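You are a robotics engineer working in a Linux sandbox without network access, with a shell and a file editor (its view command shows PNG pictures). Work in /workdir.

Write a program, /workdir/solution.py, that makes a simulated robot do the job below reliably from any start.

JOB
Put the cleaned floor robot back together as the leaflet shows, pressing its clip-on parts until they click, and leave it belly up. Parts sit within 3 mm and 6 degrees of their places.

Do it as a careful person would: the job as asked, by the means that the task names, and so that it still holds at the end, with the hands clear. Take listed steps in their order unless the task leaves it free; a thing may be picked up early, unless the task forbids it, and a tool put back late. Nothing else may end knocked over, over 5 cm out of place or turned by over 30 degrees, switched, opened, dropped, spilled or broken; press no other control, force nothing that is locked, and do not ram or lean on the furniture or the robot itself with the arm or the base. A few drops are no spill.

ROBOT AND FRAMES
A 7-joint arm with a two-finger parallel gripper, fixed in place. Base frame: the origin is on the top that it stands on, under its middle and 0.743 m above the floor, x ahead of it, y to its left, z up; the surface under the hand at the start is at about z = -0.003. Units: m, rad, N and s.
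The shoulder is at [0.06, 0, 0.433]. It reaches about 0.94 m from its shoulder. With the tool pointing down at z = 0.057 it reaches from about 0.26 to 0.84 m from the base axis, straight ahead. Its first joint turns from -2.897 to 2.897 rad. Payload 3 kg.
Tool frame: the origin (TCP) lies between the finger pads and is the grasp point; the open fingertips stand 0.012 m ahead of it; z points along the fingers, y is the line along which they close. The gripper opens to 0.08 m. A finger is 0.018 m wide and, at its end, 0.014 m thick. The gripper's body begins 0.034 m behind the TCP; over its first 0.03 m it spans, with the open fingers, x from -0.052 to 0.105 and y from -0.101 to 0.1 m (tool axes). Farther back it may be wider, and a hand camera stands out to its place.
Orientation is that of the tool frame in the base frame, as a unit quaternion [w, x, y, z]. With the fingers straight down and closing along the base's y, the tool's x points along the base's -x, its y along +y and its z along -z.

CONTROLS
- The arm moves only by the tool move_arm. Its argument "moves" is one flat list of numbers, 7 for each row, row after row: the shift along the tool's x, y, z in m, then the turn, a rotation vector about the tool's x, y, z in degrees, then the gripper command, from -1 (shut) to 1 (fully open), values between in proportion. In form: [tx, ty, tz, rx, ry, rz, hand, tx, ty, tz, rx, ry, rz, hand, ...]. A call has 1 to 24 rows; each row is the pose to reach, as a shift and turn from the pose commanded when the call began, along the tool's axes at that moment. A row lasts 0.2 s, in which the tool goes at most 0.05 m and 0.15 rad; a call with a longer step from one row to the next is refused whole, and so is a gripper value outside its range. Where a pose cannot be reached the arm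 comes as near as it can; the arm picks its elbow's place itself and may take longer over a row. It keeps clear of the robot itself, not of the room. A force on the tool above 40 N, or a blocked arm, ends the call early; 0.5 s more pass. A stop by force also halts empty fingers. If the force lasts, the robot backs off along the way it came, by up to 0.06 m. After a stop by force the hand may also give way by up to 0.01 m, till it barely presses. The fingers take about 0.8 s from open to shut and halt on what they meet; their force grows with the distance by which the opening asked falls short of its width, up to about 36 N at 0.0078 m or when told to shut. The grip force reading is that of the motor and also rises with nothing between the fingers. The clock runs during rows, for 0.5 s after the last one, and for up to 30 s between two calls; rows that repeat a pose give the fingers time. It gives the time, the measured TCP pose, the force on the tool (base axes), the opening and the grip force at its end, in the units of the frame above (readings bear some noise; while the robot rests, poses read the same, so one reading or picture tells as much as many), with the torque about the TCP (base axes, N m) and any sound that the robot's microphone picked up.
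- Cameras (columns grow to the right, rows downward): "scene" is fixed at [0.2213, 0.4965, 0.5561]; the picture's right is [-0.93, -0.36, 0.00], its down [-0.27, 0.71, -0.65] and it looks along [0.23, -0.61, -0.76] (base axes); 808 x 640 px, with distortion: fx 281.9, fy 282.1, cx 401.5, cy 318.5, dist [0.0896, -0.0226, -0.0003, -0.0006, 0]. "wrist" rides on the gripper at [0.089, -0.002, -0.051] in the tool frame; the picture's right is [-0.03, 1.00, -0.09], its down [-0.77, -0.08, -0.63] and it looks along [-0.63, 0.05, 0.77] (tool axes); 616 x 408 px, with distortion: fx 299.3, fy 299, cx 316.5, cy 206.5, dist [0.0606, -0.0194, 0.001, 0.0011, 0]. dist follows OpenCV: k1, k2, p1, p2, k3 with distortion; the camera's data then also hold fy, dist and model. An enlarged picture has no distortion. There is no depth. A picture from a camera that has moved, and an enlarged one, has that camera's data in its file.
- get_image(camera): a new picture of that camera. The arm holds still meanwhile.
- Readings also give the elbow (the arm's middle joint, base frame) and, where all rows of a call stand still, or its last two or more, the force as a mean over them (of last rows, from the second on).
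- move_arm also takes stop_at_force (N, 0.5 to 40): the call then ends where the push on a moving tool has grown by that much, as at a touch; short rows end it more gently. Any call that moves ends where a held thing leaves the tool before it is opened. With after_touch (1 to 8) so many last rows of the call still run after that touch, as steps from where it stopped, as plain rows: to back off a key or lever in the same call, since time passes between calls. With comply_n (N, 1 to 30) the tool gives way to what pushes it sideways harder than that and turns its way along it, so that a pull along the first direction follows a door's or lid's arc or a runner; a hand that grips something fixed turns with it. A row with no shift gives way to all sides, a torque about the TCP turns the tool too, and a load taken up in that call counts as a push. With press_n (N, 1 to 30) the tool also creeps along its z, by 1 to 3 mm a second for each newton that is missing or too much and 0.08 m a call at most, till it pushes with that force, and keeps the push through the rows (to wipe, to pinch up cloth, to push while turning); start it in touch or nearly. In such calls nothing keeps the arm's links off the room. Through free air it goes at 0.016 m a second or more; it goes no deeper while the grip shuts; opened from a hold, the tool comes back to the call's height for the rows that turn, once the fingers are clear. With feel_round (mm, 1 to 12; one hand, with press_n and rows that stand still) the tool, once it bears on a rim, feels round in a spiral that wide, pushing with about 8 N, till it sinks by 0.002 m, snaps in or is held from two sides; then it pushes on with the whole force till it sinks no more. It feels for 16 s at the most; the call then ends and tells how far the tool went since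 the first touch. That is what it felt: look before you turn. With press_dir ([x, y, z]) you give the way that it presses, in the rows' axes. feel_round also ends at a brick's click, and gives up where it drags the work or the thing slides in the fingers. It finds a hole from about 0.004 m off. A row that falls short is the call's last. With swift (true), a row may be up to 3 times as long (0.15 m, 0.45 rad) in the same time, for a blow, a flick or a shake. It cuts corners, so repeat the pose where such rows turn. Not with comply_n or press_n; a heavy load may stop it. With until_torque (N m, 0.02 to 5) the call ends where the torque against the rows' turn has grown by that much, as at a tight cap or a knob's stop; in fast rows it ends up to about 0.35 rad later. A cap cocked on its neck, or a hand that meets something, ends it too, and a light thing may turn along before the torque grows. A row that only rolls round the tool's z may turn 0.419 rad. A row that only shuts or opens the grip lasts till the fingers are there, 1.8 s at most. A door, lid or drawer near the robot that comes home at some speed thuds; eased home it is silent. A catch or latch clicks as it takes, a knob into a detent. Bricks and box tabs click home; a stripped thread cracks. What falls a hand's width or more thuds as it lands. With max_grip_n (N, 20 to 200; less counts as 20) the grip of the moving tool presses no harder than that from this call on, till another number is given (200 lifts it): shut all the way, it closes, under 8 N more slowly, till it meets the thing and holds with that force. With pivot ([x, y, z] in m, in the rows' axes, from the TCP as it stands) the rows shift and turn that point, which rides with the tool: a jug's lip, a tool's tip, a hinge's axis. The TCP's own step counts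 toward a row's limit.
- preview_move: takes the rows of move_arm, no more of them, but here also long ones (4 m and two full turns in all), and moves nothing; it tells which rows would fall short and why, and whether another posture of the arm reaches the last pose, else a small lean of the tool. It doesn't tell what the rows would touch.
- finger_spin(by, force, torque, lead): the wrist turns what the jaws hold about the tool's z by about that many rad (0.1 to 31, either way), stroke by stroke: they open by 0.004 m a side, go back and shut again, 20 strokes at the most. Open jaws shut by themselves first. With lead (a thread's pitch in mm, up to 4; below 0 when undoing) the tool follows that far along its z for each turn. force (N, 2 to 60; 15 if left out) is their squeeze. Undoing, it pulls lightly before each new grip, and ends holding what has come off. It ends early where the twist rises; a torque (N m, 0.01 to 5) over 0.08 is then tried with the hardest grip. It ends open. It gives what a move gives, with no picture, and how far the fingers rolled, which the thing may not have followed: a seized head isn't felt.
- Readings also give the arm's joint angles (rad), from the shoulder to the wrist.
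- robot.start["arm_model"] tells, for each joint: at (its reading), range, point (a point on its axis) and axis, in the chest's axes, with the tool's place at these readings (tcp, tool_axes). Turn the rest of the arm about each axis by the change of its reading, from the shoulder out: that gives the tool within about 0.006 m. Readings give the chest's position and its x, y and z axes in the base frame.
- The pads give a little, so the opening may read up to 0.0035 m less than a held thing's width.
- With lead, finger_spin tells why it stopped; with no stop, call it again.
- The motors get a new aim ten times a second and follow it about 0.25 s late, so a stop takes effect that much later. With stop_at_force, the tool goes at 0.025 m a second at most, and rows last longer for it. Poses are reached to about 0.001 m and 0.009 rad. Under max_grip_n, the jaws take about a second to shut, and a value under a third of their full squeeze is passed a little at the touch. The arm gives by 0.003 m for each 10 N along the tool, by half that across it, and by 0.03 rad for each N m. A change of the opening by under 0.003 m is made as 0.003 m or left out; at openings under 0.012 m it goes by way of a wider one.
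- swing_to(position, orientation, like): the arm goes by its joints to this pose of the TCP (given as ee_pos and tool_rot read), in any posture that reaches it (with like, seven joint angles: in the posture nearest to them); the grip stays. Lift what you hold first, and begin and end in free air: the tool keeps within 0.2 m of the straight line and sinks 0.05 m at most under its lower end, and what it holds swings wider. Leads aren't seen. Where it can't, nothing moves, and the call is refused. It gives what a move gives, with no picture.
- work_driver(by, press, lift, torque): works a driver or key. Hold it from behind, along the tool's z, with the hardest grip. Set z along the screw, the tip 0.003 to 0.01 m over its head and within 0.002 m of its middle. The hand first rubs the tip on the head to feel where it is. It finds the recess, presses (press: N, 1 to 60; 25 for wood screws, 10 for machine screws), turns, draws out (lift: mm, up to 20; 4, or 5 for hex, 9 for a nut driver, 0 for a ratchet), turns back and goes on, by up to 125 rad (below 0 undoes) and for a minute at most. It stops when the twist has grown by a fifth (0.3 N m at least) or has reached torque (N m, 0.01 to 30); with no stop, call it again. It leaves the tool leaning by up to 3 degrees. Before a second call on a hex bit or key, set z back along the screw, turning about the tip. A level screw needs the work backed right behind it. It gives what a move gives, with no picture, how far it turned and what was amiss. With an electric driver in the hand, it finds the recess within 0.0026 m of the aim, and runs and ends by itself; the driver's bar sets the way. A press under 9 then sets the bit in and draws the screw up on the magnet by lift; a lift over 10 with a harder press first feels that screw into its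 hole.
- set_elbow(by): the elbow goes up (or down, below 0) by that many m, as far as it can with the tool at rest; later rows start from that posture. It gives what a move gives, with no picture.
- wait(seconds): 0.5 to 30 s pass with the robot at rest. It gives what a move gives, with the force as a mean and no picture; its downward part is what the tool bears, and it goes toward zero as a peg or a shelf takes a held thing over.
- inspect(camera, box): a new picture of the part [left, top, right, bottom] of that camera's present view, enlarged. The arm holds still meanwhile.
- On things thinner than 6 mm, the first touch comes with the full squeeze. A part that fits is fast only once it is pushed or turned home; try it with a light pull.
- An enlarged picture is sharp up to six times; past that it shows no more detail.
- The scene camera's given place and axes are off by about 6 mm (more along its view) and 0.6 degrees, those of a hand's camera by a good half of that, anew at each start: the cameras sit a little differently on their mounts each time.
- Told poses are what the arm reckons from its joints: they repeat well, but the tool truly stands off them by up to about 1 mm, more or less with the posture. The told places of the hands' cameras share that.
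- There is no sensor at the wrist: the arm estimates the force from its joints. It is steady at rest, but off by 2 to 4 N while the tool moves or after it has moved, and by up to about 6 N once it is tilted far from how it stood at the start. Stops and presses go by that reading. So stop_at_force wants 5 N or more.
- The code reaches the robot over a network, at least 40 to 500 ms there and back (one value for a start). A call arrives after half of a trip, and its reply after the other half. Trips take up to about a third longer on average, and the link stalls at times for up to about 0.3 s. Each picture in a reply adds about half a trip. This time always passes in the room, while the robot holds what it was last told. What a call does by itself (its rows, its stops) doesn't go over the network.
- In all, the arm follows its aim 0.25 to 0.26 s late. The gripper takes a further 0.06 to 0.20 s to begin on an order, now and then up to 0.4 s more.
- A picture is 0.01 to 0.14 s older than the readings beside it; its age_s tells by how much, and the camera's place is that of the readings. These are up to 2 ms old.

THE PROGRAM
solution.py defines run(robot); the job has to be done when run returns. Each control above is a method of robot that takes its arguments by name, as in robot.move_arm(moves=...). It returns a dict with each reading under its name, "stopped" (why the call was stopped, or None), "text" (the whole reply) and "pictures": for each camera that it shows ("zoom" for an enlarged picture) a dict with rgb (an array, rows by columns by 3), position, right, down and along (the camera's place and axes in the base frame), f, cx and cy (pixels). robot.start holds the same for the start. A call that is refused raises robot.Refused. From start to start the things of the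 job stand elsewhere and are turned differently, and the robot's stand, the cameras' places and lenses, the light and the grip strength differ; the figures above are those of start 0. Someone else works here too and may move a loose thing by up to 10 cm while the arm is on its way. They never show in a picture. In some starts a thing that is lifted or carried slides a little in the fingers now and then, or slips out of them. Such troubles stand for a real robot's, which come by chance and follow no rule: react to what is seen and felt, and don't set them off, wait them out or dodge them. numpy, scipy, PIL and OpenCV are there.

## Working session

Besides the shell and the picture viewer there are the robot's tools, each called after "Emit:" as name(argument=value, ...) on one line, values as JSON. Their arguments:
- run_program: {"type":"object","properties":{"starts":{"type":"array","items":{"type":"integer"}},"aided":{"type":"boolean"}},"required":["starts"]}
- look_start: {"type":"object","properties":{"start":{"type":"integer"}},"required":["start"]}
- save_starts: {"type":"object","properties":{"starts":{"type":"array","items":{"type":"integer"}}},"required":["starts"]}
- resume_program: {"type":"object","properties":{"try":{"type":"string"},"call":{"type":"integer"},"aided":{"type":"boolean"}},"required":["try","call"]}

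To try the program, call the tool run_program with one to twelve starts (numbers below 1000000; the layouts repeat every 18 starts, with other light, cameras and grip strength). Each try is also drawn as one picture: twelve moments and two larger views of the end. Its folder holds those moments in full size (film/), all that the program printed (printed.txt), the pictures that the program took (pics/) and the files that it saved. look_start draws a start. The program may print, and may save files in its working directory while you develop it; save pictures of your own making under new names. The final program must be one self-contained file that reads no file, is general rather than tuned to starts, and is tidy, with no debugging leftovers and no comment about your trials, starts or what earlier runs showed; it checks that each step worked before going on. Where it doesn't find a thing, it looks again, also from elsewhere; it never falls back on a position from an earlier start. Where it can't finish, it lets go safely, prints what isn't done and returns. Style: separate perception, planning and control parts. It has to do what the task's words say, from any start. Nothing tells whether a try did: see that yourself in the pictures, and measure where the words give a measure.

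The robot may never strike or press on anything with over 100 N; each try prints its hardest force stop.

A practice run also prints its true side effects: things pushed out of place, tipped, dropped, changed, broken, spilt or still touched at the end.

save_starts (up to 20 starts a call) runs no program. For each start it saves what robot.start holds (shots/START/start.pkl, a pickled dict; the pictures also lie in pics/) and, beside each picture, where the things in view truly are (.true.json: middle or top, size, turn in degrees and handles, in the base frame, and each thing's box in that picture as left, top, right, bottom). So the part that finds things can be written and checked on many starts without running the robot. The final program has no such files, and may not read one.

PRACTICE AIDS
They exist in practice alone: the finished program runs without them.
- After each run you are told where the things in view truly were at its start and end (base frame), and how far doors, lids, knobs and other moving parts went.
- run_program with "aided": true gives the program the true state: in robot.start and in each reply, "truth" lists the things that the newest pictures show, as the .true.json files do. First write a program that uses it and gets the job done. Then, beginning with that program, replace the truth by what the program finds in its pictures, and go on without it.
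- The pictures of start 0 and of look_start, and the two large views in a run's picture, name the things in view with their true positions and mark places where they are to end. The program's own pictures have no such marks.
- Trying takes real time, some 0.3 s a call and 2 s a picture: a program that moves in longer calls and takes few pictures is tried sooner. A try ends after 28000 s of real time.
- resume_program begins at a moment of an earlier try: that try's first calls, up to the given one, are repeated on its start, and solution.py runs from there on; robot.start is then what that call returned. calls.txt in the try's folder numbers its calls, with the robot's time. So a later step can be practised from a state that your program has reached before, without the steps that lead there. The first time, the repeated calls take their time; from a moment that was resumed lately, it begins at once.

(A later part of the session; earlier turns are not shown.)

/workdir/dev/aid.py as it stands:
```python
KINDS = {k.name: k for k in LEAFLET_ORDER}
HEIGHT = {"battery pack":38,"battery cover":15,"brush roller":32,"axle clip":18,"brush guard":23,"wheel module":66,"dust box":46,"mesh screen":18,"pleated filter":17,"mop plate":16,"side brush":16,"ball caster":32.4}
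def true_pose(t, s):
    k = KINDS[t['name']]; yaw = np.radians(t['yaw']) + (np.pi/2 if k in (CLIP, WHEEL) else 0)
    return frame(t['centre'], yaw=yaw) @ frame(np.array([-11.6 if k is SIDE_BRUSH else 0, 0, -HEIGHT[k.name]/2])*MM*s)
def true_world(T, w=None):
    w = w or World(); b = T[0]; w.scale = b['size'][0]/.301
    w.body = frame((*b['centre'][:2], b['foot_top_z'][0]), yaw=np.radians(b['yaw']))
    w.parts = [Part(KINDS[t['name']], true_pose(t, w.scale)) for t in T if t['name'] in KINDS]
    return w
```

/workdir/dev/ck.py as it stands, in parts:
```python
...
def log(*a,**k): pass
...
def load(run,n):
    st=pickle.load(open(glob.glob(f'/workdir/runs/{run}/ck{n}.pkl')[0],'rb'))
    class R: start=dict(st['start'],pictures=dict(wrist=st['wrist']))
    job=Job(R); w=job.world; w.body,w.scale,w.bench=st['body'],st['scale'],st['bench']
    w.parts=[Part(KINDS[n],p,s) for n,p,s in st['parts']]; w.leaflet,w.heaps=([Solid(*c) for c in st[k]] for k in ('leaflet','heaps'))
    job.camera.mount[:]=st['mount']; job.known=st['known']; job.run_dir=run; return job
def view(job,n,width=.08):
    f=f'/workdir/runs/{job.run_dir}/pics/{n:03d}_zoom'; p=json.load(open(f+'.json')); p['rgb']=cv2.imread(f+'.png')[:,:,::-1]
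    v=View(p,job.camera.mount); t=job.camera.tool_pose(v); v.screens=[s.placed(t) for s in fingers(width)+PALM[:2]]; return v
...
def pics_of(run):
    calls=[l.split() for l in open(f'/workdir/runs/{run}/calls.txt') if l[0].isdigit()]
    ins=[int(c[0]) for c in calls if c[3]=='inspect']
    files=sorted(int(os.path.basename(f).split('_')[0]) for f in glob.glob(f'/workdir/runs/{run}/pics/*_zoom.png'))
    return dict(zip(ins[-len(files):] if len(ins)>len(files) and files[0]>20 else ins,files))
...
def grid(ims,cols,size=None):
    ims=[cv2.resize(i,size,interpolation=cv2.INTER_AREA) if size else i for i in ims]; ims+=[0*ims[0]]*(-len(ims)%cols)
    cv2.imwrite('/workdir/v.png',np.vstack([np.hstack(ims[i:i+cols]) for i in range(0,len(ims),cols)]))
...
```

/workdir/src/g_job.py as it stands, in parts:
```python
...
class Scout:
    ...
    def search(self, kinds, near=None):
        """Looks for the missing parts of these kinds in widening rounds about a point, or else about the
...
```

Emit:
run_program(starts=[90,92,94,100,102,103,104,105,107], aided=true)

```text
start 90: the program ran to its end; ended at 2018 s after 763 calls; force stops 0; side effects: vac clip0 was dropped, not set down; picture: runs/030_start90/film.png
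truly, at the start (base frame, m): floor robot body middle [0.36, -0.066, 0.042], turned -104.0 degrees; battery pack middle [0.142, -0.341, 0.023], turned -88.0 degrees; brush roller middle [0.436, 0.285, 0.02], turned -101.0 degrees; dust box middle [0.251, 0.36, 0.027], turned 92.0 degrees; mesh screen middle [0.369, -0.314, 0.013], turned 74.0 degrees; pleated filter middle [0.273, -0.498, 0.013], turned 73.0 degrees; battery cover middle [0.119, -0.445, 0.012], turned 148.0 degrees; brush guard middle [0.531, 0.272, 0.015], turned -80.0 degrees; axle clip middle [0.322, 0.283, 0.013], turned 91.0 degrees; wheel module middle [0.356, 0.151, 0.036], turned -128.0 degrees; side brush middle [0.279, 0.201, 0.012], turned 47.0 degrees; axle clip middle [0.331, 0.388, 0.013], turned 87.0 degrees; wheel module middle [0.297, -0.247, 0.036], turned -133.0 degrees; side brush middle [0.282, -0.337, 0.012], turned -7.0 degrees; ball caster middle [0.358, 0.248, 0.02], turned 102.0 degrees; mop plate middle [0.435, -0.384, 0.012], turned -93.0 degrees
truly, at the end (base frame, m): floor robot body middle [0.36, -0.065, 0.042], turned -104.0 degrees; brush roller middle [0.371, -0.068, 0.058], turned -104.0 degrees; dust box middle [0.251, 0.36, 0.027], turned 92.0 degrees; mesh screen middle [0.369, -0.314, 0.013], turned 74.0 degrees; pleated filter middle [0.273, -0.498, 0.013], turned 73.0 degrees; battery cover middle [0.294, -0.049, 0.073], turned 76.0 degrees; brush guard middle [0.531, 0.272, 0.015], turned -80.0 degrees; axle clip middle [0.429, 0.107, 0.013], turned -65.0 degrees; wheel module middle [0.356, 0.151, 0.036], turned -128.0 degrees; side brush middle [0.279, 0.201, 0.012], turned 47.0 degrees; axle clip middle [0.311, 0.304, 0.013], turned 5.0 degrees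; wheel module middle [0.297, -0.247, 0.036], turned -133.0 degrees; side brush middle [0.282, -0.337, 0.012], turned -6.0 degrees; ball caster middle [0.358, 0.248, 0.02], turned 102.0 degrees; mop plate middle [0.435, -0.384, 0.012], turned -93.0 degrees; service mat middle [0.342, -0.058, 0.003], turned -101.0 degrees
battery cover: let go on purpose
brush roller: let go on purpose
axle clip: let go on purpose
axle clip: let go on purpose
axle clip: no grasp reaches it
axle clip: no grasp reaches it
axle clip: no grasp reaches it
axle clip: no grasp reaches it
axle clip: no grasp reaches it
axle clip: no grasp reaches it
axle clip: no grasp reaches it
axle clip: no grasp reaches it
axle clip: no grasp reaches it
axle clip: no grasp reaches it
axle clip: no grasp reaches it
axle clip: no grasp reaches it
axle clip: no grasp reaches it
axle clip: no grasp reaches it
axle clip: no grasp reaches it
axle clip: no grasp reaches it
axle clip: no grasp reaches it
axle clip: no grasp reaches it
axle clip: no grasp reaches it
axle clip: no grasp reaches it
axle clip: no grasp reaches it
axle clip: no grasp reaches it
axle clip: no grasp reaches it
axle clip: no grasp reaches it
axle clip: no grasp reaches it
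Stopped: the axle clip cannot be fitted.
Not fitted: axle clip, brush guard, wheel module, dust box, mesh screen, pleated filter, mop plate, side brush, ball caster

start 92: the program ran to its end; ended at 1988 s after 750 calls; force stops 0; side effects: none; picture: runs/030_start92/film.png
truly, at the start (base frame, m): floor robot body middle [0.42, -0.026, 0.036], turned -130.0 degrees; battery pack middle [0.156, -0.173, 0.017], turned 173.0 degrees; brush roller middle [0.619, 0.234, 0.014], turned -40.0 degrees; dust box middle [0.588, 0.428, 0.019], turned -107.0 degrees; mesh screen middle [0.343, -0.242, 0.008], turned 157.0 degrees; pleated filter middle [0.136, -0.349, 0.007], turned -6.0 degrees; battery cover middle [0.04, -0.258, 0.006], turned -11.0 degrees; brush guard middle [0.764, 0.128, 0.009], turned -33.0 degrees; axle clip middle [0.651, 0.386, 0.0], turned -155.0 degrees; wheel module middle [0.52, 0.16, 0.03], turned -152.0 degrees; side brush middle [0.454, 0.261, 0.007], turned 11.0 degrees; axle clip middle [0.387, 0.364, 0.0], turned 176.0 degrees; wheel module middle [0.267, -0.168, 0.03], turned 56.0 degrees; side brush middle [0.219, -0.244, 0.007], turned -161.0 degrees; ball caster middle [0.604, 0.331, 0.015], turned 112.0 degrees; mop plate middle [0.34, -0.441, 0.005], turned -60.0 degrees
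truly, at the end (base frame, m): floor robot body middle [0.42, -0.026, 0.036], turned -130.0 degrees; brush roller middle [0.429, -0.035, 0.052], turned -130.0 degrees; dust box middle [0.588, 0.428, 0.019], turned -107.0 degrees; mesh screen middle [0.343, -0.242, 0.008], turned 157.0 degrees; pleated filter middle [0.136, -0.349, 0.007], turned -6.0 degrees; battery cover middle [0.37, 0.016, 0.066], turned -130.0 degrees; brush guard middle [0.429, -0.034, 0.07], turned -130.0 degrees; axle clip middle [0.486, 0.033, 0.065], turned -130.0 degrees; wheel module middle [0.493, 0.152, 0.014], turned 63.0 degrees; side brush middle [0.454, 0.261, 0.007], turned 11.0 degrees; axle clip middle [0.372, -0.1, 0.065], turned -131.0 degrees; wheel module middle [0.352, -0.124, 0.052], turned -130.0 degrees; side brush middle [0.219, -0.244, 0.007], turned -161.0 degrees; ball caster middle [0.604, 0.331, 0.015], turned 112.0 degrees; mop plate middle [0.34, -0.441, 0.005], turned -60.0 degrees; service mat middle [0.414, -0.016, -0.002], turned -127.0 degrees
wheel module: let go on purpose
wheel module: no grasp reaches it
wheel module: no grasp reaches it
wheel module: no grasp reaches it
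wheel module: no grasp reaches it
wheel module: no grasp reaches it
wheel module: no grasp reaches it
wheel module: no grasp reaches it
wheel module: no grasp reaches it
wheel module: no grasp reaches it
wheel module: no grasp reaches it
wheel module: no grasp reaches it
wheel module: no grasp reaches it
wheel module: no grasp reaches it
wheel module: no grasp reaches it
wheel module: no grasp reaches it
wheel module: no grasp reaches it
wheel module: no grasp reaches it
wheel module: no grasp reaches it
wheel module: no grasp reaches it
wheel module: no grasp reaches it
wheel module: no grasp reaches it
wheel module: no grasp reaches it
wheel module: no grasp reaches it
wheel module: no grasp reaches it
wheel module: no grasp reaches it
wheel module: no grasp reaches it
Stopped: the wheel module cannot be fitted.
Not fitted: wheel module, dust box, mesh screen, pleated filter, mop plate, side brush, ball caster

start 94: the program ran to its end; ended at 3175 s after 1228 calls; force stops 0; side effects: none; picture: runs/030_start94/film.png
truly, at the start (base frame, m): floor robot body middle [0.48, 0.014, 0.042], turned -132.0 degrees; battery pack middle [0.235, -0.089, 0.023], turned 41.0 degrees; brush roller middle [0.824, 0.273, 0.02], turned -127.0 degrees; dust box middle [0.631, 0.422, 0.027], turned 8.0 degrees; mesh screen middle [0.378, -0.193, 0.013], turned -138.0 degrees; pleated filter middle [0.22, -0.321, 0.012], turned -43.0 degrees; battery cover middle [0.097, -0.224, 0.011], turned -25.0 degrees; brush guard middle [0.85, 0.08, 0.013], turned 123.0 degrees; axle clip middle [0.651, 0.222, 0.013], turned -80.0 degrees; wheel module middle [0.607, 0.168, 0.037], turned 22.0 degrees; side brush middle [0.547, 0.313, 0.012], turned 33.0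 degrees; axle clip middle [0.745, 0.367, 0.013], turned -69.0 degrees; wheel module middle [0.339, -0.127, 0.037], turned -144.0 degrees; side brush middle [0.269, -0.18, 0.012], turned 116.0 degrees; ball caster middle [0.455, 0.355, 0.012], turned 34.0 degrees; mop plate middle [0.358, -0.335, 0.012], turned 60.0 degrees
truly, at the end (base frame, m): floor robot body middle [0.48, 0.014, 0.042], turned -132.0 degrees; brush roller middle [0.49, 0.006, 0.059], turned -132.0 degrees; dust box middle [0.631, 0.422, 0.027], turned 8.0 degrees; mesh screen middle [0.378, -0.193, 0.013], turned -138.0 degrees; pleated filter middle [0.22, -0.321, 0.012], turned -43.0 degrees; battery cover middle [0.429, 0.061, 0.074], turned 48.0 degrees; brush guard middle [0.85, 0.08, 0.013], turned 123.0 degrees; axle clip middle [0.75, 0.199, 0.012], turned -104.0 degrees; wheel module middle [0.425, 0.275, 0.029], turned -38.0 degrees; side brush middle [0.547, 0.313, 0.012], turned 33.0 degrees; axle clip middle [0.68, 0.244, 0.013], turned -62.0 degrees; wheel module middle [0.339, -0.127, 0.037], turned -144.0 degrees; side brush middle [0.27, -0.18, 0.012], turned 116.0 degrees; mop plate middle [0.358, -0.335, 0.012], turned 60.0 degrees; service mat middle [0.48, 0.014, 0.003], turned -132.0 degrees; leaflet middle [0.709, -0.182, 0.128], turned -134.0 degrees
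battery pack: let go on purpose
battery cover: let go on purpose
brush roller: let go on purpose
axle clip: let go on purpose
axle clip: let go on purpose
axle clip: let go on purpose
axle clip: a swing was stopped (the arm was blocked; the commanded pose is now the measured one)
axle clip: a swing was stopped (the arm was blocked (forearm on something outside); the commanded pose is now the measured one)
axle clip: let go on purpose
Stopped: the axle clip cannot be fitted.
Not fitted: axle clip, brush guard, wheel module, dust box, mesh screen, pleated filter, mop plate, side brush, ball caster

start 100: the program ran to its end; ended at 2390 s after 1108 calls; force stops 0; side effects: none; picture: runs/030_start100/film.png
truly, at the start (base frame, m): floor robot body middle [0.343, 0.214, 0.039], turned -79.0 degrees; battery pack middle [0.244, -0.005, 0.02], turned 90.0 degrees; brush roller middle [0.334, 0.585, 0.017], turned -87.0 degrees; dust box middle [0.175, 0.647, 0.024], turned 173.0 degrees; mesh screen middle [0.429, -0.018, 0.01], turned 98.0 degrees; pleated filter middle [0.403, -0.209, 0.009], turned -40.0 degrees; battery cover middle [0.22, -0.208, 0.008], turned 63.0 degrees; brush guard middle [0.48, 0.609, 0.012], turned -90.0 degrees; axle clip middle [0.23, 0.515, 0.01], turned 31.0 degrees; wheel module middle [0.312, 0.427, 0.034], turned 113.0 degrees; side brush middle [0.168, 0.442, 0.009], turned -63.0 degrees; axle clip middle [0.047, 0.463, 0.002], turned 27.0 degrees; wheel module middle [0.346, 0.01, 0.034], turned 97.0 degrees; side brush middle [0.362, -0.094, 0.009], turned 27.0 degrees; ball caster middle [0.271, 0.576, 0.017], turned 7.0 degrees; mop plate middle [0.507, -0.074, 0.009], turned 106.0 degrees
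truly, at the end (base frame, m): floor robot body middle [0.344, 0.215, 0.039], turned -79.0 degrees; brush roller middle [0.355, 0.218, 0.056], turned -79.0 degrees; dust box middle [0.424, 0.23, 0.054], turned -79.0 degrees; pleated filter middle [0.424, 0.23, 0.079], turned 101.0 degrees; battery cover middle [0.275, 0.202, 0.071], turned 101.0 degrees; brush guard middle [0.355, 0.217, 0.075], turned -80.0 degrees; axle clip middle [0.338, 0.308, 0.07], turned 101.0 degrees; wheel module middle [0.332, 0.34, 0.056], turned 101.0 degrees; side brush middle [0.251, 0.094, 0.077], turned 161.0 degrees; axle clip middle [0.372, 0.126, 0.07], turned 100.0 degrees; wheel module middle [0.378, 0.094, 0.056], turned 101.0 degrees; side brush middle [0.212, 0.305, 0.077], turned 161.0 degrees; ball caster middle [0.446, 0.55, 0.015], turned 91.0 degrees; mop plate middle [0.47, 0.238, 0.075], turned 101.0 degrees; leaflet middle [0.664, 0.306, 0.126], turned -85.0 degrees; service mat middle [0.338, 0.218, 0.0], turned -85.0 degrees
battery pack: it lies askew in the fingers
battery pack: the arm cannot go that way
battery pack: let go on purpose
brush guard: let go on purpose
wheel module: let go on purpose
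side brush: it has moved
ball caster: it slipped out of the fingers
ball caster: let go on purpose
ball caster: the fingers met something
ball caster: a pose is out of reach
Stopped: the ball caster cannot be fitted.
Not fitted: ball caster

start 102: the program ran to its end; ended at 2387 s after 1037 calls; force stops 0; side effects: none; picture: runs/030_start102/film.png
truly, at the start (base frame, m): floor robot body middle [0.47, 0.052, 0.044], turned -125.0 degrees; battery pack middle [0.182, -0.138, 0.025], turned 70.0 degrees; brush roller middle [0.681, 0.297, 0.022], turned -126.0 degrees; dust box middle [0.643, 0.47, 0.029], turned -91.0 degrees; mesh screen middle [0.382, -0.192, 0.015], turned 37.0 degrees; pleated filter middle [0.295, -0.302, 0.015], turned -127.0 degrees; battery cover middle [0.172, -0.262, 0.014], turned -45.0 degrees; brush guard middle [0.814, 0.213, 0.017], turned -163.0 degrees; axle clip middle [0.583, 0.323, 0.015], turned 14.0 degrees; wheel module middle [0.559, 0.219, 0.039], turned 61.0 degrees; side brush middle [0.482, 0.333, 0.014], turned 43.0 degrees; axle clip middle [0.563, 0.385, 0.015], turned 169.0 degrees; wheel module middle [0.32, -0.091, 0.039], turned 29.0 degrees; ball caster middle [0.494, 0.397, 0.022], turned 10.0 degrees; mop plate middle [0.392, -0.294, 0.014], turned 48.0 degrees; leaflet middle [0.734, -0.087, 0.131], turned -126.0 degrees
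truly, at the end (base frame, m): floor robot body middle [0.47, 0.052, 0.044], turned -125.0 degrees; brush roller middle [0.48, 0.046, 0.061], turned -125.0 degrees; dust box middle [0.644, 0.47, 0.029], turned -91.0 degrees; mesh screen middle [0.382, -0.192, 0.015], turned 37.0 degrees; pleated filter middle [0.295, -0.302, 0.015], turned -127.0 degrees; battery cover middle [0.414, 0.091, 0.076], turned 55.0 degrees; brush guard middle [0.814, 0.213, 0.017], turned -163.0 degrees; axle clip middle [0.625, 0.317, 0.015], turned 147.0 degrees; side brush middle [0.482, 0.333, 0.014], turned 43.0 degrees; axle clip middle [0.575, 0.375, 0.015], turned -174.0 degrees; wheel module middle [0.32, -0.091, 0.039], turned 29.0 degrees; ball caster middle [0.495, 0.397, 0.022], turned 10.0 degrees; mop plate middle [0.393, -0.294, 0.014], turned 48.0 degrees; service mat middle [0.458, 0.046, 0.005], turned -126.0 degrees
battery pack: let go on purpose
axle clip: let go on purpose
axle clip: let go on purpose
Stopped: the axle clip cannot be fitted.
Not fitted: axle clip, brush guard, wheel module, dust box, mesh screen, pleated filter, mop plate, side brush, ball caster

start 103: the program ran to its end; ended at 2262 s after 971 calls; force stops 0; side effects: none; picture: runs/030_start103/film.png
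truly, at the start (base frame, m): floor robot body middle [0.361, 0.072, 0.039], turned -80.0 degrees; battery pack middle [0.251, -0.222, 0.021], turned -180.0 degrees; brush roller middle [0.374, 0.386, 0.019], turned -89.0 degrees; dust box middle [0.207, 0.404, 0.025], turned -67.0 degrees; mesh screen middle [0.426, -0.141, 0.012], turned -119.0 degrees; pleated filter middle [0.363, -0.337, 0.012], turned -98.0 degrees; battery cover middle [0.237, -0.344, 0.011], turned 69.0 degrees; brush guard middle [0.498, 0.401, 0.015], turned 6.0 degrees; axle clip middle [0.291, 0.395, 0.012], turned 101.0 degrees; wheel module middle [0.341, 0.27, 0.034], turned -111.0 degrees; side brush middle [0.194, 0.282, 0.011], turned -164.0 degrees; axle clip middle [0.034, 0.356, 0.005], turned -6.0 degrees; wheel module middle [0.356, -0.121, 0.034], turned 105.0 degrees; side brush middle [0.342, -0.205, 0.011], turned 7.0 degrees; ball caster middle [0.244, 0.536, 0.012], turned -97.0 degrees; mop plate middle [0.5, -0.276, 0.011], turned -66.0 degrees
truly, at the end (base frame, m): floor robot body middle [0.361, 0.072, 0.039], turned -80.0 degrees; dust box middle [0.207, 0.404, 0.025], turned -67.0 degrees; pleated filter middle [0.363, -0.337, 0.012], turned -98.0 degrees; battery cover middle [0.297, 0.061, 0.069], turned 100.0 degrees; brush guard middle [0.498, 0.401, 0.015], turned 6.0 degrees; axle clip middle [0.375, 0.4, 0.012], turned -54.0 degrees; wheel module middle [0.129, 0.394, 0.011], turned 70.0 degrees; side brush middle [0.194, 0.282, 0.011], turned -164.0 degrees; axle clip middle [0.321, 0.402, 0.018], turned 61.0 degrees; wheel module middle [0.356, -0.121, 0.034], turned 105.0 degrees; side brush middle [0.342, -0.205, 0.011], turned 7.0 degrees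; ball caster middle [0.244, 0.536, 0.012], turned -97.0 degrees; service mat middle [0.353, 0.071, 0.003], turned -89.0 degrees; leaflet middle [0.655, 0.112, 0.129], turned -87.0 degrees
axle clip: let go on purpose
axle clip: let go on purpose
axle clip: let go on purpose
axle clip: let go on purpose
axle clip: the fingers met something
Stopped: the axle clip cannot be fitted.
Not fitted: axle clip, brush guard, wheel module, dust box, mesh screen, pleated filter, mop plate, side brush, ball caster

start 104: the program ran to its end; ended at 2862 s after 1196 calls; force stops 0; side effects: the hand isn't clear of vac wheel0; picture: runs/030_start104/film.png
truly, at the start (base frame, m): floor robot body middle [0.461, 0.012, 0.04], turned -135.0 degrees; battery pack middle [0.213, -0.072, 0.021], turned 58.0 degrees; brush roller middle [0.757, 0.339, 0.018], turned 128.0 degrees; dust box middle [0.619, 0.383, 0.025], turned 50.0 degrees; mesh screen middle [0.366, -0.202, 0.012], turned 53.0 degrees; pleated filter middle [0.2, -0.328, 0.011], turned -161.0 degrees; battery cover middle [0.07, -0.212, 0.01], turned -126.0 degrees; brush guard middle [0.851, 0.18, 0.014], turned -167.0 degrees; axle clip middle [0.704, 0.458, 0.004], turned 71.0 degrees; wheel module middle [0.596, 0.177, 0.035], turned -94.0 degrees; side brush middle [0.529, 0.297, 0.011], turned 26.0 degrees; axle clip middle [0.682, 0.315, 0.012], turned -63.0 degrees; wheel module middle [0.32, -0.117, 0.035], turned 65.0 degrees; side brush middle [0.285, -0.177, 0.011], turned 20.0 degrees; ball caster middle [0.641, 0.287, 0.019], turned -102.0 degrees; mop plate middle [0.333, -0.355, 0.011], turned -137.0 degrees
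truly, at the end (base frame, m): floor robot body middle [0.461, 0.012, 0.04], turned -135.0 degrees; brush roller middle [0.47, 0.004, 0.057], turned -135.0 degrees; dust box middle [0.619, 0.383, 0.025], turned 50.0 degrees; mesh screen middle [0.366, -0.202, 0.012], turned 53.0 degrees; pleated filter middle [0.201, -0.328, 0.011], turned -161.0 degrees; battery cover middle [0.414, 0.06, 0.071], turned 45.0 degrees; brush guard middle [0.851, 0.18, 0.014], turned -167.0 degrees; axle clip middle [0.725, 0.125, 0.011], turned -27.0 degrees; wheel module middle [0.596, 0.177, 0.035], turned -94.0 degrees; side brush middle [0.53, 0.297, 0.011], turned 26.0 degrees; axle clip middle [0.533, 0.067, 0.07], turned -135.0 degrees; wheel module middle [0.321, -0.117, 0.035], turned 65.0 degrees; side brush middle [0.286, -0.177, 0.011], turned 20.0 degrees; ball caster middle [0.641, 0.287, 0.019], turned -102.0 degrees; mop plate middle [0.333, -0.355, 0.011], turned -137.0 degrees; service mat middle [0.468, 0.019, 0.002], turned -133.0 degrees
battery pack: let go on purpose
battery cover: it has moved
battery cover: let go on purpose
axle clip: let go on purpose
axle clip: let go on purpose
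axle clip: let go on purpose
axle clip: the fingers met something
axle clip: let go on purpose
Stopped: the axle clip cannot be fitted.
Not fitted: axle clip, brush guard, wheel module, dust box, mesh screen, pleated filter, mop plate, side brush, ball caster

start 105: the program ran to its end; ended at 5032 s after 1885 calls; force stops 6, the hardest at 40 N; side effects: vac wheel0 was dropped, not set down; picture: runs/030_start105/film.png
truly, at the start (base frame, m): floor robot body middle [0.344, 0.298, 0.039], turned -92.0 degrees; battery pack middle [0.202, 0.072, 0.02], turned 1.0 degrees; brush roller middle [0.408, 0.613, 0.016], turned 148.0 degrees; dust box middle [0.222, 0.767, 0.022], turned -135.0 degrees; mesh screen middle [0.404, 0.056, 0.01], turned 91.0 degrees; pleated filter middle [0.348, -0.177, 0.006], turned -153.0 degrees; battery cover middle [0.219, -0.136, 0.008], turned -50.0 degrees; brush guard middle [0.512, 0.688, 0.012], turned 74.0 degrees; axle clip middle [0.214, 0.653, 0.01], turned -151.0 degrees; wheel module middle [0.335, 0.501, 0.033], turned 132.0 degrees; side brush middle [0.061, 0.529, 0.001], turned -26.0 degrees; axle clip middle [0.308, 0.726, 0.01], turned -54.0 degrees; wheel module middle [0.328, 0.103, 0.033], turned -98.0 degrees; side brush middle [0.332, 0.018, 0.009], turned 177.0 degrees; ball caster middle [0.316, 0.625, 0.017], turned -14.0 degrees; mop plate middle [0.486, -0.092, 0.009], turned 20.0 degrees
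truly, at the end (base frame, m): floor robot body middle [0.345, 0.299, 0.039], turned -92.0 degrees; brush roller middle [0.356, 0.299, 0.056], turned -92.0 degrees; dust box middle [0.221, 0.768, 0.022], turned -135.0 degrees; mesh screen middle [0.404, 0.054, 0.01], turned 92.0 degrees; pleated filter middle [0.348, -0.178, 0.006], turned -153.0 degrees; battery cover middle [0.276, 0.301, 0.07], turned -92.0 degrees; brush guard middle [0.356, 0.298, 0.074], turned 88.0 degrees; axle clip middle [0.36, 0.389, 0.069], turned -92.0 degrees; wheel module middle [0.352, 0.51, 0.033], turned 167.0 degrees; side brush middle [0.061, 0.529, 0.001], turned -26.0 degrees; axle clip middle [0.353, 0.207, 0.069], turned -92.0 degrees; wheel module middle [0.365, 0.081, 0.02], turned -177.0 degrees; side brush middle [0.12, 0.359, 0.002], turned 116.0 degrees; ball caster middle [0.316, 0.625, 0.017], turned -14.0 degrees; mop plate middle [0.486, -0.092, 0.009], turned 20.0 degrees; service mat middle [0.344, 0.298, 0.0], turned -92.0 degrees
battery pack: let go on purpose
brush roller: let go on purpose
axle clip: let go on purpose
axle clip: it has moved
axle clip: let go on purpose
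brush guard: let go on purpose
brush guard: let go on purpose
wheel module: let go on purpose
wheel module: let go on purpose
wheel module: the fingers met something
wheel module: the fingers met something
wheel module: the fingers met something
wheel module: the fingers met something
wheel module: the fingers met something
wheel module: the fingers met something
wheel module: the fingers met something
wheel module: the fingers met something
wheel module: the fingers met something
wheel module: the fingers met something
wheel module: the fingers met something
wheel module: the fingers met something
wheel module: the fingers met something
wheel module: the fingers met something
wheel module: the fingers met something
wheel module: no grasp reaches it
wheel module: no grasp reaches it
wheel module: no grasp reaches it
wheel module: no grasp reaches it
wheel module: no grasp reaches it
wheel module: no grasp reaches it
wheel module: no grasp reaches it
wheel module: no grasp reaches it
Stopped: the wheel module cannot be fitted.
Not fitted: wheel module, dust box, mesh screen, pleated filter, mop plate, side brush, ball caster

start 107: the program ran to its end; ended at 2829 s after 1208 calls; force stops 0; side effects: none; picture: runs/030_start107/film.png
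truly, at the start (base frame, m): floor robot body middle [0.474, 0.015, 0.041], turned -133.0 degrees; battery pack middle [0.111, -0.171, 0.022], turned 13.0 degrees; brush roller middle [0.729, 0.241, 0.019], turned -133.0 degrees; dust box middle [0.674, 0.411, 0.026], turned -56.0 degrees; mesh screen middle [0.377, -0.211, 0.012], turned -169.0 degrees; pleated filter middle [0.257, -0.309, 0.011], turned 68.0 degrees; battery cover middle [0.094, -0.266, 0.009], turned -28.0 degrees; brush guard middle [0.782, 0.197, 0.014], turned 45.0 degrees; axle clip middle [0.605, 0.401, 0.012], turned 110.0 degrees; wheel module middle [0.616, 0.172, 0.036], turned -157.0 degrees; side brush middle [0.571, 0.298, 0.011], turned -83.0 degrees; axle clip middle [0.452, 0.324, 0.004], turned 170.0 degrees; wheel module middle [0.343, -0.124, 0.036], turned -125.0 degrees; side brush middle [0.239, -0.181, 0.011], turned 48.0 degrees; ball caster middle [0.545, 0.381, 0.015], turned 123.0 degrees; mop plate middle [0.337, -0.329, 0.011], turned -132.0 degrees
truly, at the end (base frame, m): floor robot body middle [0.464, -0.003, 0.041], turned -129.0 degrees; brush roller middle [0.474, -0.01, 0.059], turned -129.0 degrees; dust box middle [0.674, 0.411, 0.026], turned -56.0 degrees; mesh screen middle [0.377, -0.211, 0.012], turned -169.0 degrees; pleated filter middle [0.257, -0.309, 0.011], turned 68.0 degrees; battery cover middle [0.41, 0.041, 0.073], turned 51.0 degrees; brush guard middle [0.782, 0.197, 0.014], turned 45.0 degrees; axle clip middle [0.62, 0.255, 0.012], turned 161.0 degrees; wheel module middle [0.585, 0.159, 0.018], turned 30.0 degrees; side brush middle [0.558, 0.277, 0.011], turned -81.0 degrees; axle clip middle [0.42, 0.28, 0.004], turned 44.0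 degrees; wheel module middle [0.343, -0.124, 0.036], turned -125.0 degrees; side brush middle [0.239, -0.181, 0.011], turned 48.0 degrees; ball caster middle [0.545, 0.381, 0.015], turned 123.0 degrees; mop plate middle [0.337, -0.329, 0.011], turned -132.0 degrees; service mat middle [0.474, 0.015, 0.002], turned -133.0 degrees
battery pack: let go on purpose
battery pack: let go on purpose
battery cover: let go on purpose
axle clip: let go on purpose
axle clip: the fingers met something
axle clip: the fingers met something
axle clip: the fingers met something
axle clip: the fingers met something
axle clip: the fingers met something
axle clip: the fingers met something
axle clip: the fingers met something
axle clip: the fingers met something
axle clip: it slipped out of the fingers
axle clip: let go on purpose
axle clip: the fingers met something
Stopped: the axle clip cannot be fitted.
Not fitted: axle clip, brush guard, wheel module, dust box, mesh screen, pleated filter, mop plate, side brush, ball caster
```

```bash
cd /workdir; ./lg 030_start102 'DROP|examined axle|grasp axle|set down|TROUBLE|SEATED|memory' 150 | sed 's/axle clip//' | head -48
```

```text
101 194: set down <-0.2 -0.1 0.4|-0.3 -0.2 -0.1> [1.7 -1.3 0] 
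115 217: TROUBLE battery pack let go on purpose 
168 360: SEATED battery pack 0 {0.2 0.5 1.5|1 t0} 
194 402: SEATED battery cover 1 {0.3 0.4 -0.4|-0 t0} 
222 446: SEATED brush roller 0 {0.9 0.4 1.4|-0 t0} 
225 450: examined  0.896 0.896 1 {-0.1 -0.5 0.4|0 t0}  #28
225 450: grasp  0.0253 0 True 0.0295 0.045 
235 469: TROUBLE  let go on purpose 
258 515: examined  0.974 0.974 1 {0.3 -0.1 17.8|0 t180}  #32
268 548: examined  0.986 0.986 1 {0.6 0.4 18.0|-0 t180}  #33
270 571: grasp  5.15 0 False 0.029 0.045 
283 598: set down <0.5 0.4 -0.1|0.2 -0.1 0> [-0.5 -1.5 -0.6] 
297 625: examined  0.973 0.973 1 {4.0 -8.8 8.7|21 t91}  #36
299 642: grasp  3.87 0.00442 False 0.029 0.045 
310 663: set down <-0.5 0.3 0.5|0.4 -0.1 0.1> [0.6 -3.9 0.7] 
323 685: examined  0.973 0.973 1 {0.2 0.5 17.9|-0 t180}  #39
325 705: grasp  5.11 0 False 0.029 0.045 
339 726: set down <0.9 0.1 -0.7|0.1 0 0> [1 -4.9 1.2] 
352 748: examined  0.97 0.97 1 {-2.9 9.1 8.7|21 t91}  #42
354 767: grasp  3.87 0.0116 False 0.029 0.045 
366 791: set down <-0.5 0 0.6|0 0 -0.1> [0.2 -2.4 -0.5] 
379 812: examined  0.943 0.943 1 {0.2 -0.9 17.9|0 t179}  #45
381 833: grasp  5.11 0 False 0.029 0.045 
395 854: set down <1.8 0 -1.2|0.2 0 0.2> [0.3 -1.3 -1.4] 
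408 876: examined  0.967 0.967 1 {3.1 -9.2 8.5|21 t90}  #48
410 892: grasp  3.87 0.00469 False 0.029 0.045 
422 917: set down <-0.9 -0.4 -0.4|-0.2 0 0> [-0.1 -2.5 -0.2] 
436 944: examined  0.98 0.98 1 {0.4 0.4 17.9|-0 t180}  #51
438 967: grasp  5.11 0 False 0.029 0.045 
452 987: set down <0.8 0.6 -0.3|0.1 -0.2 -0.2> [0.5 -2.8 2] 
465 1008: examined  0.98 0.98 1 {-3.7 8.9 8.7|21 t90}  #54
467 1028: grasp  3.87 0.00608 False 0.029 0.045 
479 1052: set down <-0.4 -0.1 0.8|-0.1 -0.1 0> [0.1 -1.8 0.6] 
492 1074: examined  0.971 0.971 1 {8.1 -2.6 8.5|71 t90}  #57
494 1092: grasp  4.12 0.0256 False 0.029 0.045 
507 1111: set down <1.6 0.6 -2.2|0.2 -0.1 -0.1> [1.6 -4.1 -0.9] 
520 1132: examined  0.979 0.979 1 {0.3 -0.8 18.1|-0 t180}  #60
522 1155: grasp  5.12 0 False 0.029 0.045 
534 1180: set down <0.2 -0.1 0.7|0.1 0 0.2> [0.7 -1.6 1.5] 
547 1201: examined  0.97 0.97 1 {-3.3 8.9 8.5|20 t90}  #63
549 1219: grasp  3.87 0.00612 False 0.029 0.045 
560 1241: set down <-0.3 0.1 0.2|0.1 -0.3 -0.1> [1.2 -3.4 -0.5] 
573 1262: examined  0.97 0.97 1 {-0.2 -1.0 18.0|-0 t180}  #66
575 1282: grasp  5.05 0.0435 False 0.017 0.033 
589 1308: set down <-0.7 0.3 0.5|0.1 0.1 0> [1.6 -3.4 1.7] 
602 1329: examined  0.982 0.982 1 {9.5 -0.5 8.9|-13 t90}  #69
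604 1350: grasp  3.73 0 False 0.017 0.033 
615 1370: set down <-0.1 0 0.4|0 0.1 0.1> [0.4 -3.1 0.3] 
```

```bash
cd /workdir && cat > dev/w1.py <<'EOF'
exec(open('/workdir/dev/ck.py').read())
def exams(run,pat):
    """multi-view examinations: (job, kind, groups, n, line)"""
    pm=pics_of(run); prev=0
    for l in open(f'/workdir/runs/{run}/log.txt'):
        n=int(l.split()[0])
        if 'checkpoint' in l: ck=n
        if (m:=re.search(r'examined ([a-z ]+) ',l)) and re.search(pat,l) and n-prev>7 and 'ck' in dir():
            job=load(run,ck); G=[]
            for i in range(prev+1,n+1):
                if i in pm:
                    if i-1 not in pm or not G: G.append([])
                    G[-1].append(view(job,pm[i]))
            yield job,KINDS[m[1]],G,n,l
        if not re.search('refus|~ moved',l): prev=n
if __name__=='__main__' and len(sys.argv)>2 and sys.argv[0].endswith('w1.py'):
    ims=[]
    for job,k,G,n,l in exams(sys.argv[1],sys.argv[2]):
        ims+=([(255*(g[0].rgb[:,:,::-1]/255.)**.8).astype(np.uint8) for g in G]*2)[:5]
    grid(ims,5,(308,205))
EOF
python3 dev/w1.py 030_start102 '#(33|36|39|42)$'
```

```text
(no output)
```

View /workdir/v.png

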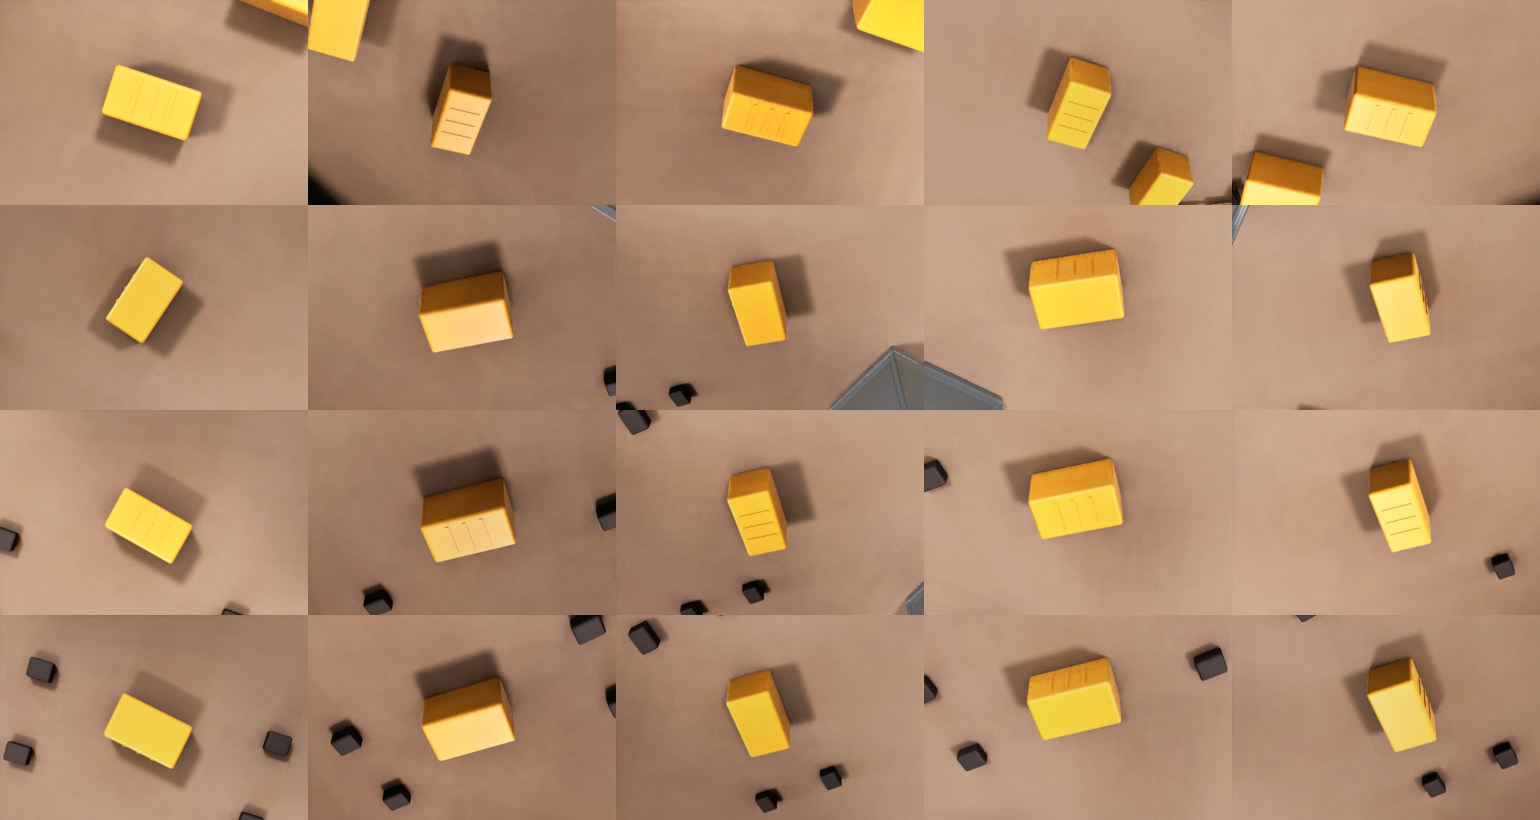

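```bash
cd /workdir && for s in 94 103 104 107; do echo == $s; ./lg 030_start$s 'TROUBLE|~ moved|grasp axle|set down|blocked' 110 | grep -v -E '\[-?[01] -?[01] -[0-9]+\]' | sed 's/axle clip//' | grep -B1 -E 'moved|TROUBLE' | grep -v -E '^--|purpose' | head -30; done; echo == 100;  ./lg 030_start100 'TROUBLE|examined ball|grasp ball|set down|moved ball' 110 | tail -42 | sed 's/ball caster//' | head -24
```

```text
== 94
88 191:   ~ moved battery pack [5 -6 0] -1 
88 191:   ~ moved brush roller [2 -2 -1] 0 
95 205: set down <-0.3 0.4 0.7|0 0 0> [-0.8 3.5 4.6] 
332 867: grasp  0.0431 0 True 0.0299 0.046 
391 1032: set down <-0.9 0 0.6|0.2 -0.1 0> [0.8 0.5 1.6] 
392 1034:   ~ moved  [-1 3 -1] 0 
419 1100: set down <-0.1 -0.1 0.7|-0.1 -0.1 -0.2> [0.4 0.3 0.5] 
420 1101:   ~ moved  [6 3 -5] 0 
448 1173: set down <0.1 0.1 -1.0|0 0 0.3> [2.7 1.1 2.1] 
449 1174:   ~ moved  [-1 -3 -2] 38 
479 1241: set down <-0.2 -0.4 -0.5|-0.1 -0.3 0.1> [-0.3 1.6 0.5] 
480 1242:   ~ moved  [-3 4 -2] 0 
506 1311: set down <0.7 -0.5 -0.6|-0.2 0 0.1> [-0.2 1.1 1.4] 
507 1312:   ~ moved  [0 4 -2] -114 
534 1377: set down <0.7 -0.4 0.3|0.1 -0.1 0.1> [0.5 0.1 1.7] 
535 1378:   ~ moved  [4 2 -2] 0 
561 1452: set down <-1.4 0 0.1|-0.1 -0.3 0> [1.8 1.6 1.1] 
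562 1453:   ~ moved  [-2 2 -1] 0 
590 1520: set down <0.6 0.1 0.4|-0.1 0.1 0.1> [0.3 0.9 0.8] 
591 1521:   ~ moved  [6 2 -6] 0 
618 1593: set down <0.2 -0.3 -0.8|0.1 0.1 0> [0.3 1.1 1.8] 
619 1594:   ~ moved  [-1 3 -3] 225 
648 1662: set down <0.5 0.3 -0.2|-0.1 -0.1 -0.1> [0.8 2.1 1.9] 
649 1663:   ~ moved  [2 -6 -2] 0 
678 1729: set down <-0.2 -0.2 -0.1|-0.1 -0.2 -0.2> [1.2 1.2 1.4] 
679 1731:   ~ moved  [-2 5 -3] 224 
704 1793: set down <0 0.6 -0.4|-0.3 0 0.1> [0.2 0.5 2.3] 
705 1795:   ~ moved  [2 6 -2] 1 
732 1861: set down <-2.7 0.3 1.6|-0.1 -0.1 -0.1> [1.4 1.6 2.7] 
733 1863:   ~ moved  [-2 6 -2] 0 
== 103
146 252: grasp  0.0415 0 True 0.0277 0.044 
202 397: set down <0.3 -0.5 -0.3|-0.2 0.2 -0.1> [0.3 0.8 1.6] 
203 398:   ~ moved  [6 1 -1] 0 
230 461: set down <0.4 0.2 -0.2|0 0.1 0.1> [-0.5 -0.9 4] 
231 462:   ~ moved  [-3 -5 -6] 0 
257 524: set down <0.5 -0.1 -0.2|0 0 0> [0.6 1.8 1.4] 
258 525:   ~ moved  [3 4 -1] 0 
284 585: set down <0.5 0 -0.2|0.3 0 0.2> [0.2 1.6 2.3] 
285 587:   ~ moved  [5 -1 -6] 0 
314 668: set down <-0.8 0.3 1.0|0.1 0 -0.1> [0.6 1.9 2.7] 
315 669:   ~ moved  [4 -3 -2] 1 
343 735: set down <-0.1 -0.2 -0.5|0 -0.2 -0.1> [0.9 2 1.9] 
344 736:   ~ moved  [3 4 -3] -1 
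370 799: set down <0.1 0.7 -0.4|-0.3 -0.1 0> [-0.8 0.5 0.5] 
371 801:   ~ moved  [1 3 -2] -6 
397 863: set down <0.3 0.4 0.3|0.2 0 -0.2> [0.1 1.1 3] 
398 864:   ~ moved  [4 2 -2] 0 
424 928: set down <0.5 -0.5 -0.2|0.1 0 -0.1> [-0.2 1.2 1.6] 
425 930:   ~ moved  [2 -2 -2] 0 
452 995: set down <-0.2 -0.3 -0.2|0 0.1 0> [1.2 2.4 1.5] 
453 996:   ~ moved  [3 5 -3] 0 
479 1060: set down <0.8 0.5 -0.3|0 0 0> [0.1 1.3 1.2] 
480 1061:   ~ moved  [2 2 -2] 0 
507 1124: set down <0.4 -0.5 0.1|-0.2 0 0.2> [-1.3 0.3 2] 
508 1126:   ~ moved  [4 -3 -3] 0 
534 1189: set down <0.3 0.4 -0.3|0 0 0.2> [-0.6 0.7 1.7] 
535 1190:   ~ moved  [3 4 -1] 0 
562 1255: set down <0.6 -0.4 0|0 0 0.1> [-1.2 0.4 0.6] 
563 1257:   ~ moved  [5 -2 -5] 0 
589 1330: set down <-1.3 -0.4 0|0 0.1 -0.1> [1.4 1.6 0.8] 
== 104
99 168: set down <0 -0.1 -0.4|0 -0.2 0.3> [-0.4 0.5 1.7] 
198 476:   ~ moved battery cover [-29 -40 -7] -4 
199 476: TROUBLE battery cover it has moved 
312 747: grasp  0.328 0.131 True 0.0287 0.038 
363 898: grasp  5.71 0.612 False 0.029 0.045 
421 1042: set down <-0.4 0 -0.8|-0.1 -0.2 -0.1> [-0.4 -1.5 3.4] 
422 1043:   ~ moved  [2 -5 -2] 0 
451 1117: set down <-3.7 -0.9 1.9|0.2 0.1 0.2> [0.9 0.9 1.6] 
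452 1118:   ~ moved  [-5 7 -6] 0 
480 1186: set down <-0.1 0.1 -0.3|-0.1 -0.2 0.1> [1.3 0.9 2.3] 
481 1187:   ~ moved  [-1 6 -1] 0 
509 1246: set down <0.1 -0.3 -0.1|0 0 0> [0.5 -0.4 2.2] 
510 1247:   ~ moved  [1 -6 -5] 0 
556 1368: grasp  4.62 0.0692 False 0.029 0.045 
617 1514: set down <-0.3 0.3 -1.1|0 -0.1 -0.2> [0.1 -0.1 2.6] 
618 1515:   ~ moved  [-4 10 -3] -170 
642 1572: set down <-0.8 -0.2 0.2|0.2 0 0> [-0.5 -0.2 3.2] 
643 1574:   ~ moved  [0 2 -2] -1 
674 1651: set down <-5.7 -0.1 2.6|-0.3 -0.1 0.1> [0.7 0.8 2.3] 
675 1652:   ~ moved  [-3 5 -24] 0 
705 1720: set down <0.1 0 -0.5|0 0 0.1> [-0.1 -0.3 1.5] 
706 1722:   ~ moved  [-1 -5 -3] 43 
723 1768: grasp  3.89 0.049 False 0.029 0.045 
728 1776: TROUBLE  the fingers met something 
762 1847: set down <-1.1 0.6 1.3|0.1 0.1 0> [-0.2 0.6 2.8] 
763 1849:   ~ moved  [-2 4 -2] 0 
790 1914: set down <-1.1 0.3 1.3|-0.2 0 0> [-0.7 -0.7 3.9] 
791 1915:   ~ moved  [2 -4 -3] 20 
820 1983: set down <0.4 -0.2 -0.5|0 -0.3 0.1> [0 -0.1 1.9] 
821 1984:   ~ moved  [-3 5 -2] 0 
== 107
111 181: set down <1.9 0 -4.7|0.1 -0.4 0.2> [1.4 -0.6 1.6] 
173 338:   ~ moved floor robot body [-2 -2 0] 0 
173 338:   ~ moved wheel module [-29 -12 -18] 159 
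173 338:   ~ moved side brush [-6 -13 2] -1 
174 340:   ~ moved floor robot body [-7 -16 0] 4 
174 340:   ~ moved side brush [-7 -8 -2] 3 
212 422: set down <-2.6 0.2 1.4|0 0.5 -0.1> [-1.7 -0.9 -0.7] 
213 424:   ~ moved battery pack [-4 -7 -10] 0 
421 933: grasp  0.358 0.167 True 0.0299 0.039 
479 1078: set down <-3.3 -0.4 2.9|0 0 0> [0.8 1.9 1.3] 
480 1080:   ~ moved  [5 5 -5] 5 
494 1120: grasp  3.91 0 False 0.03 0.046 
499 1128: TROUBLE  the fingers met something 
519 1176: grasp  3.9 0.00318 False 0.03 0.046 
524 1187: TROUBLE  the fingers met something 
544 1236: grasp  3.92 0.00377 False 0.03 0.046 
549 1247: TROUBLE  the fingers met something 
569 1299: grasp  3.94 0 False 0.03 0.046 
574 1307: TROUBLE  the fingers met something 
594 1353: grasp  4.01 0 False 0.03 0.046 
599 1364: TROUBLE  the fingers met something 
619 1414: grasp  4.09 0 False 0.03 0.046 
624 1425: TROUBLE  the fingers met something 
644 1475: grasp  4.1 0.0171 False 0.03 0.046 
649 1486: TROUBLE  the fingers met something 
669 1537: grasp  4.14 0 False 0.03 0.046 
674 1547: TROUBLE  the fingers met something 
707 1619: set down <3.7 0 5.5|-0.1 -0.1 -0.1> [0.1 0.5 2.3] 
708 1621:   ~ moved  [-5 8 -17] 13 
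734 1685: set down <-5.5 0.2 5.2|0 0 -0.1> [0.2 0.8 0.9] 
== 100
811 1744:   ~ moved  [-6 4 -3] -2 
823 1766: examined  0.93 0.93 1 {0.3 0 24.2|-14 t180}  #125
825 1784: grasp  4.93 0 False 0.028 0.044 
838 1806: set down <0.2 0.7 -0.1|0 0.1 0.2> [-0.6 -0.4 1.9] 
839 1807:   ~ moved  [-1 -6 -4] 58 
851 1829: examined  0.82 0.82 1 {1.1 7.3 15.9|5 t89}  #128
853 1846: grasp  3.88 0 False 0.028 0.044 
861 1858: TROUBLE  a pose is out of reach 
864 1866: set down <0.1 -0.2 1.8|0.2 0.2 0.3> [0 -0.7 0.8] 
865 1867:   ~ moved  [2 3 -1] 310 
883 1900: examined  0.938 0.938 1 {-1.1 -16.3 16.4|-5 t92}  #132
885 1915: grasp  3.8 0 False 0.028 0.044 
897 1936: set down <-0.5 0 0.1|0.1 0 0.1> [0.5 -3.1 2.4] 
898 1937:   ~ moved  [-9 -4 -4] -3 
910 1960: examined  0.937 0.937 1 {-0.2 0.6 24.1|-9 t180}  #135
912 1976: grasp  4.95 0 False 0.028 0.044 
924 2000: set down <-5.1 -0.1 4.0|0.1 0 0.1> [-0.2 -1.9 0.8] 
925 2001:   ~ moved  [-6 0 -4] 22 
937 2023: examined  0.94 0.94 1 {0 -16.6 16.6|-2 t91}  #138
939 2039: grasp  3.79 0 False 0.028 0.044 
951 2059: set down <0.2 0.4 -0.2|0.1 0.2 -0.2> [-0.5 -1.2 0.4] 
952 2060:   ~ moved  [-7 0 -3] -2 
964 2086: examined  0.85 0.85 1 {-0.6 0.1 24.2|-10 t180}  #141
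966 2103: grasp  4.95 0 False 0.028 0.044 
```

```bash
cd /workdir && cat > knocks <<'EOF'
#!/usr/bin/env python3
import sys,re,glob
for f in sorted(glob.glob(f'/workdir/runs/{sys.argv[1]}*/log.txt')):
    cur=None; ev={}; last=''
    for l in open(f):
        if m:=re.search(r': grasp ([a-z ]+) ',l): cur=m[1]
        if m:=re.search(r'~ moved ([a-z ]+) \[(.*)\]',l):
            d=sum(float(x)**2 for x in m[2].split())**.5
            if m[1]!=cur and d>(4 if 'body' in m[1] else 12): ev.setdefault((l.split()[0],cur,last),[]).append('%s %.0f'%(m[1].split()[-1],d))
        elif not re.search('refus|>  *$| > ',l): last=l.split()[2]
    for k,v in ev.items(): print(f.split('/')[3],*k,':',', '.join(v))
EOF
chmod +x knocks; ./knocks 030; ./lgr 030_start107 160 182 130; python3 dev/w1.py 030_start100 '#(125|128|132|135)$'
```

```text
030_start105 225 brush roller in : module 48
030_start105 1744 side brush gripped : module 16
030_start105 1746 side brush in : module 15
030_start107 173 battery pack in : module 36, brush 14
030_start107 174 battery pack in : body 17
161 315: grasp battery pack 4.79 0 False 0.038 0.054 
165 323: confirm 0.932 0.921 1 {4.6 0.8 37.1|-0 t167}  #13
169 329: gripped 0.038 0.038 [1.5 -0.7 0.5] 
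171 330: in hand 1 0.36 <0 -0.2 -0.4|0 -0.7 -0.3> {4.3 1.2 38.9|-0 t168}  #14
173 338:   ~ moved floor robot body [-2 -2 0] 0 
173 338:   ~ moved wheel module [-29 -12 -18] 159 
173 338:   ~ moved side brush [-6 -13 2] -1 
174 340:   ~ moved floor robot body [-7 -16 0] 4 
174 340:   ~ moved side brush [-7 -8 -2] 3 
177 345:   > stopped in row 7: touch 
177 345: set down <-0.8 -0.5 -0.4|0.3 0.2 0> [1.6 3.5 -0.8] 
179 348: ---- checkpoint 
```

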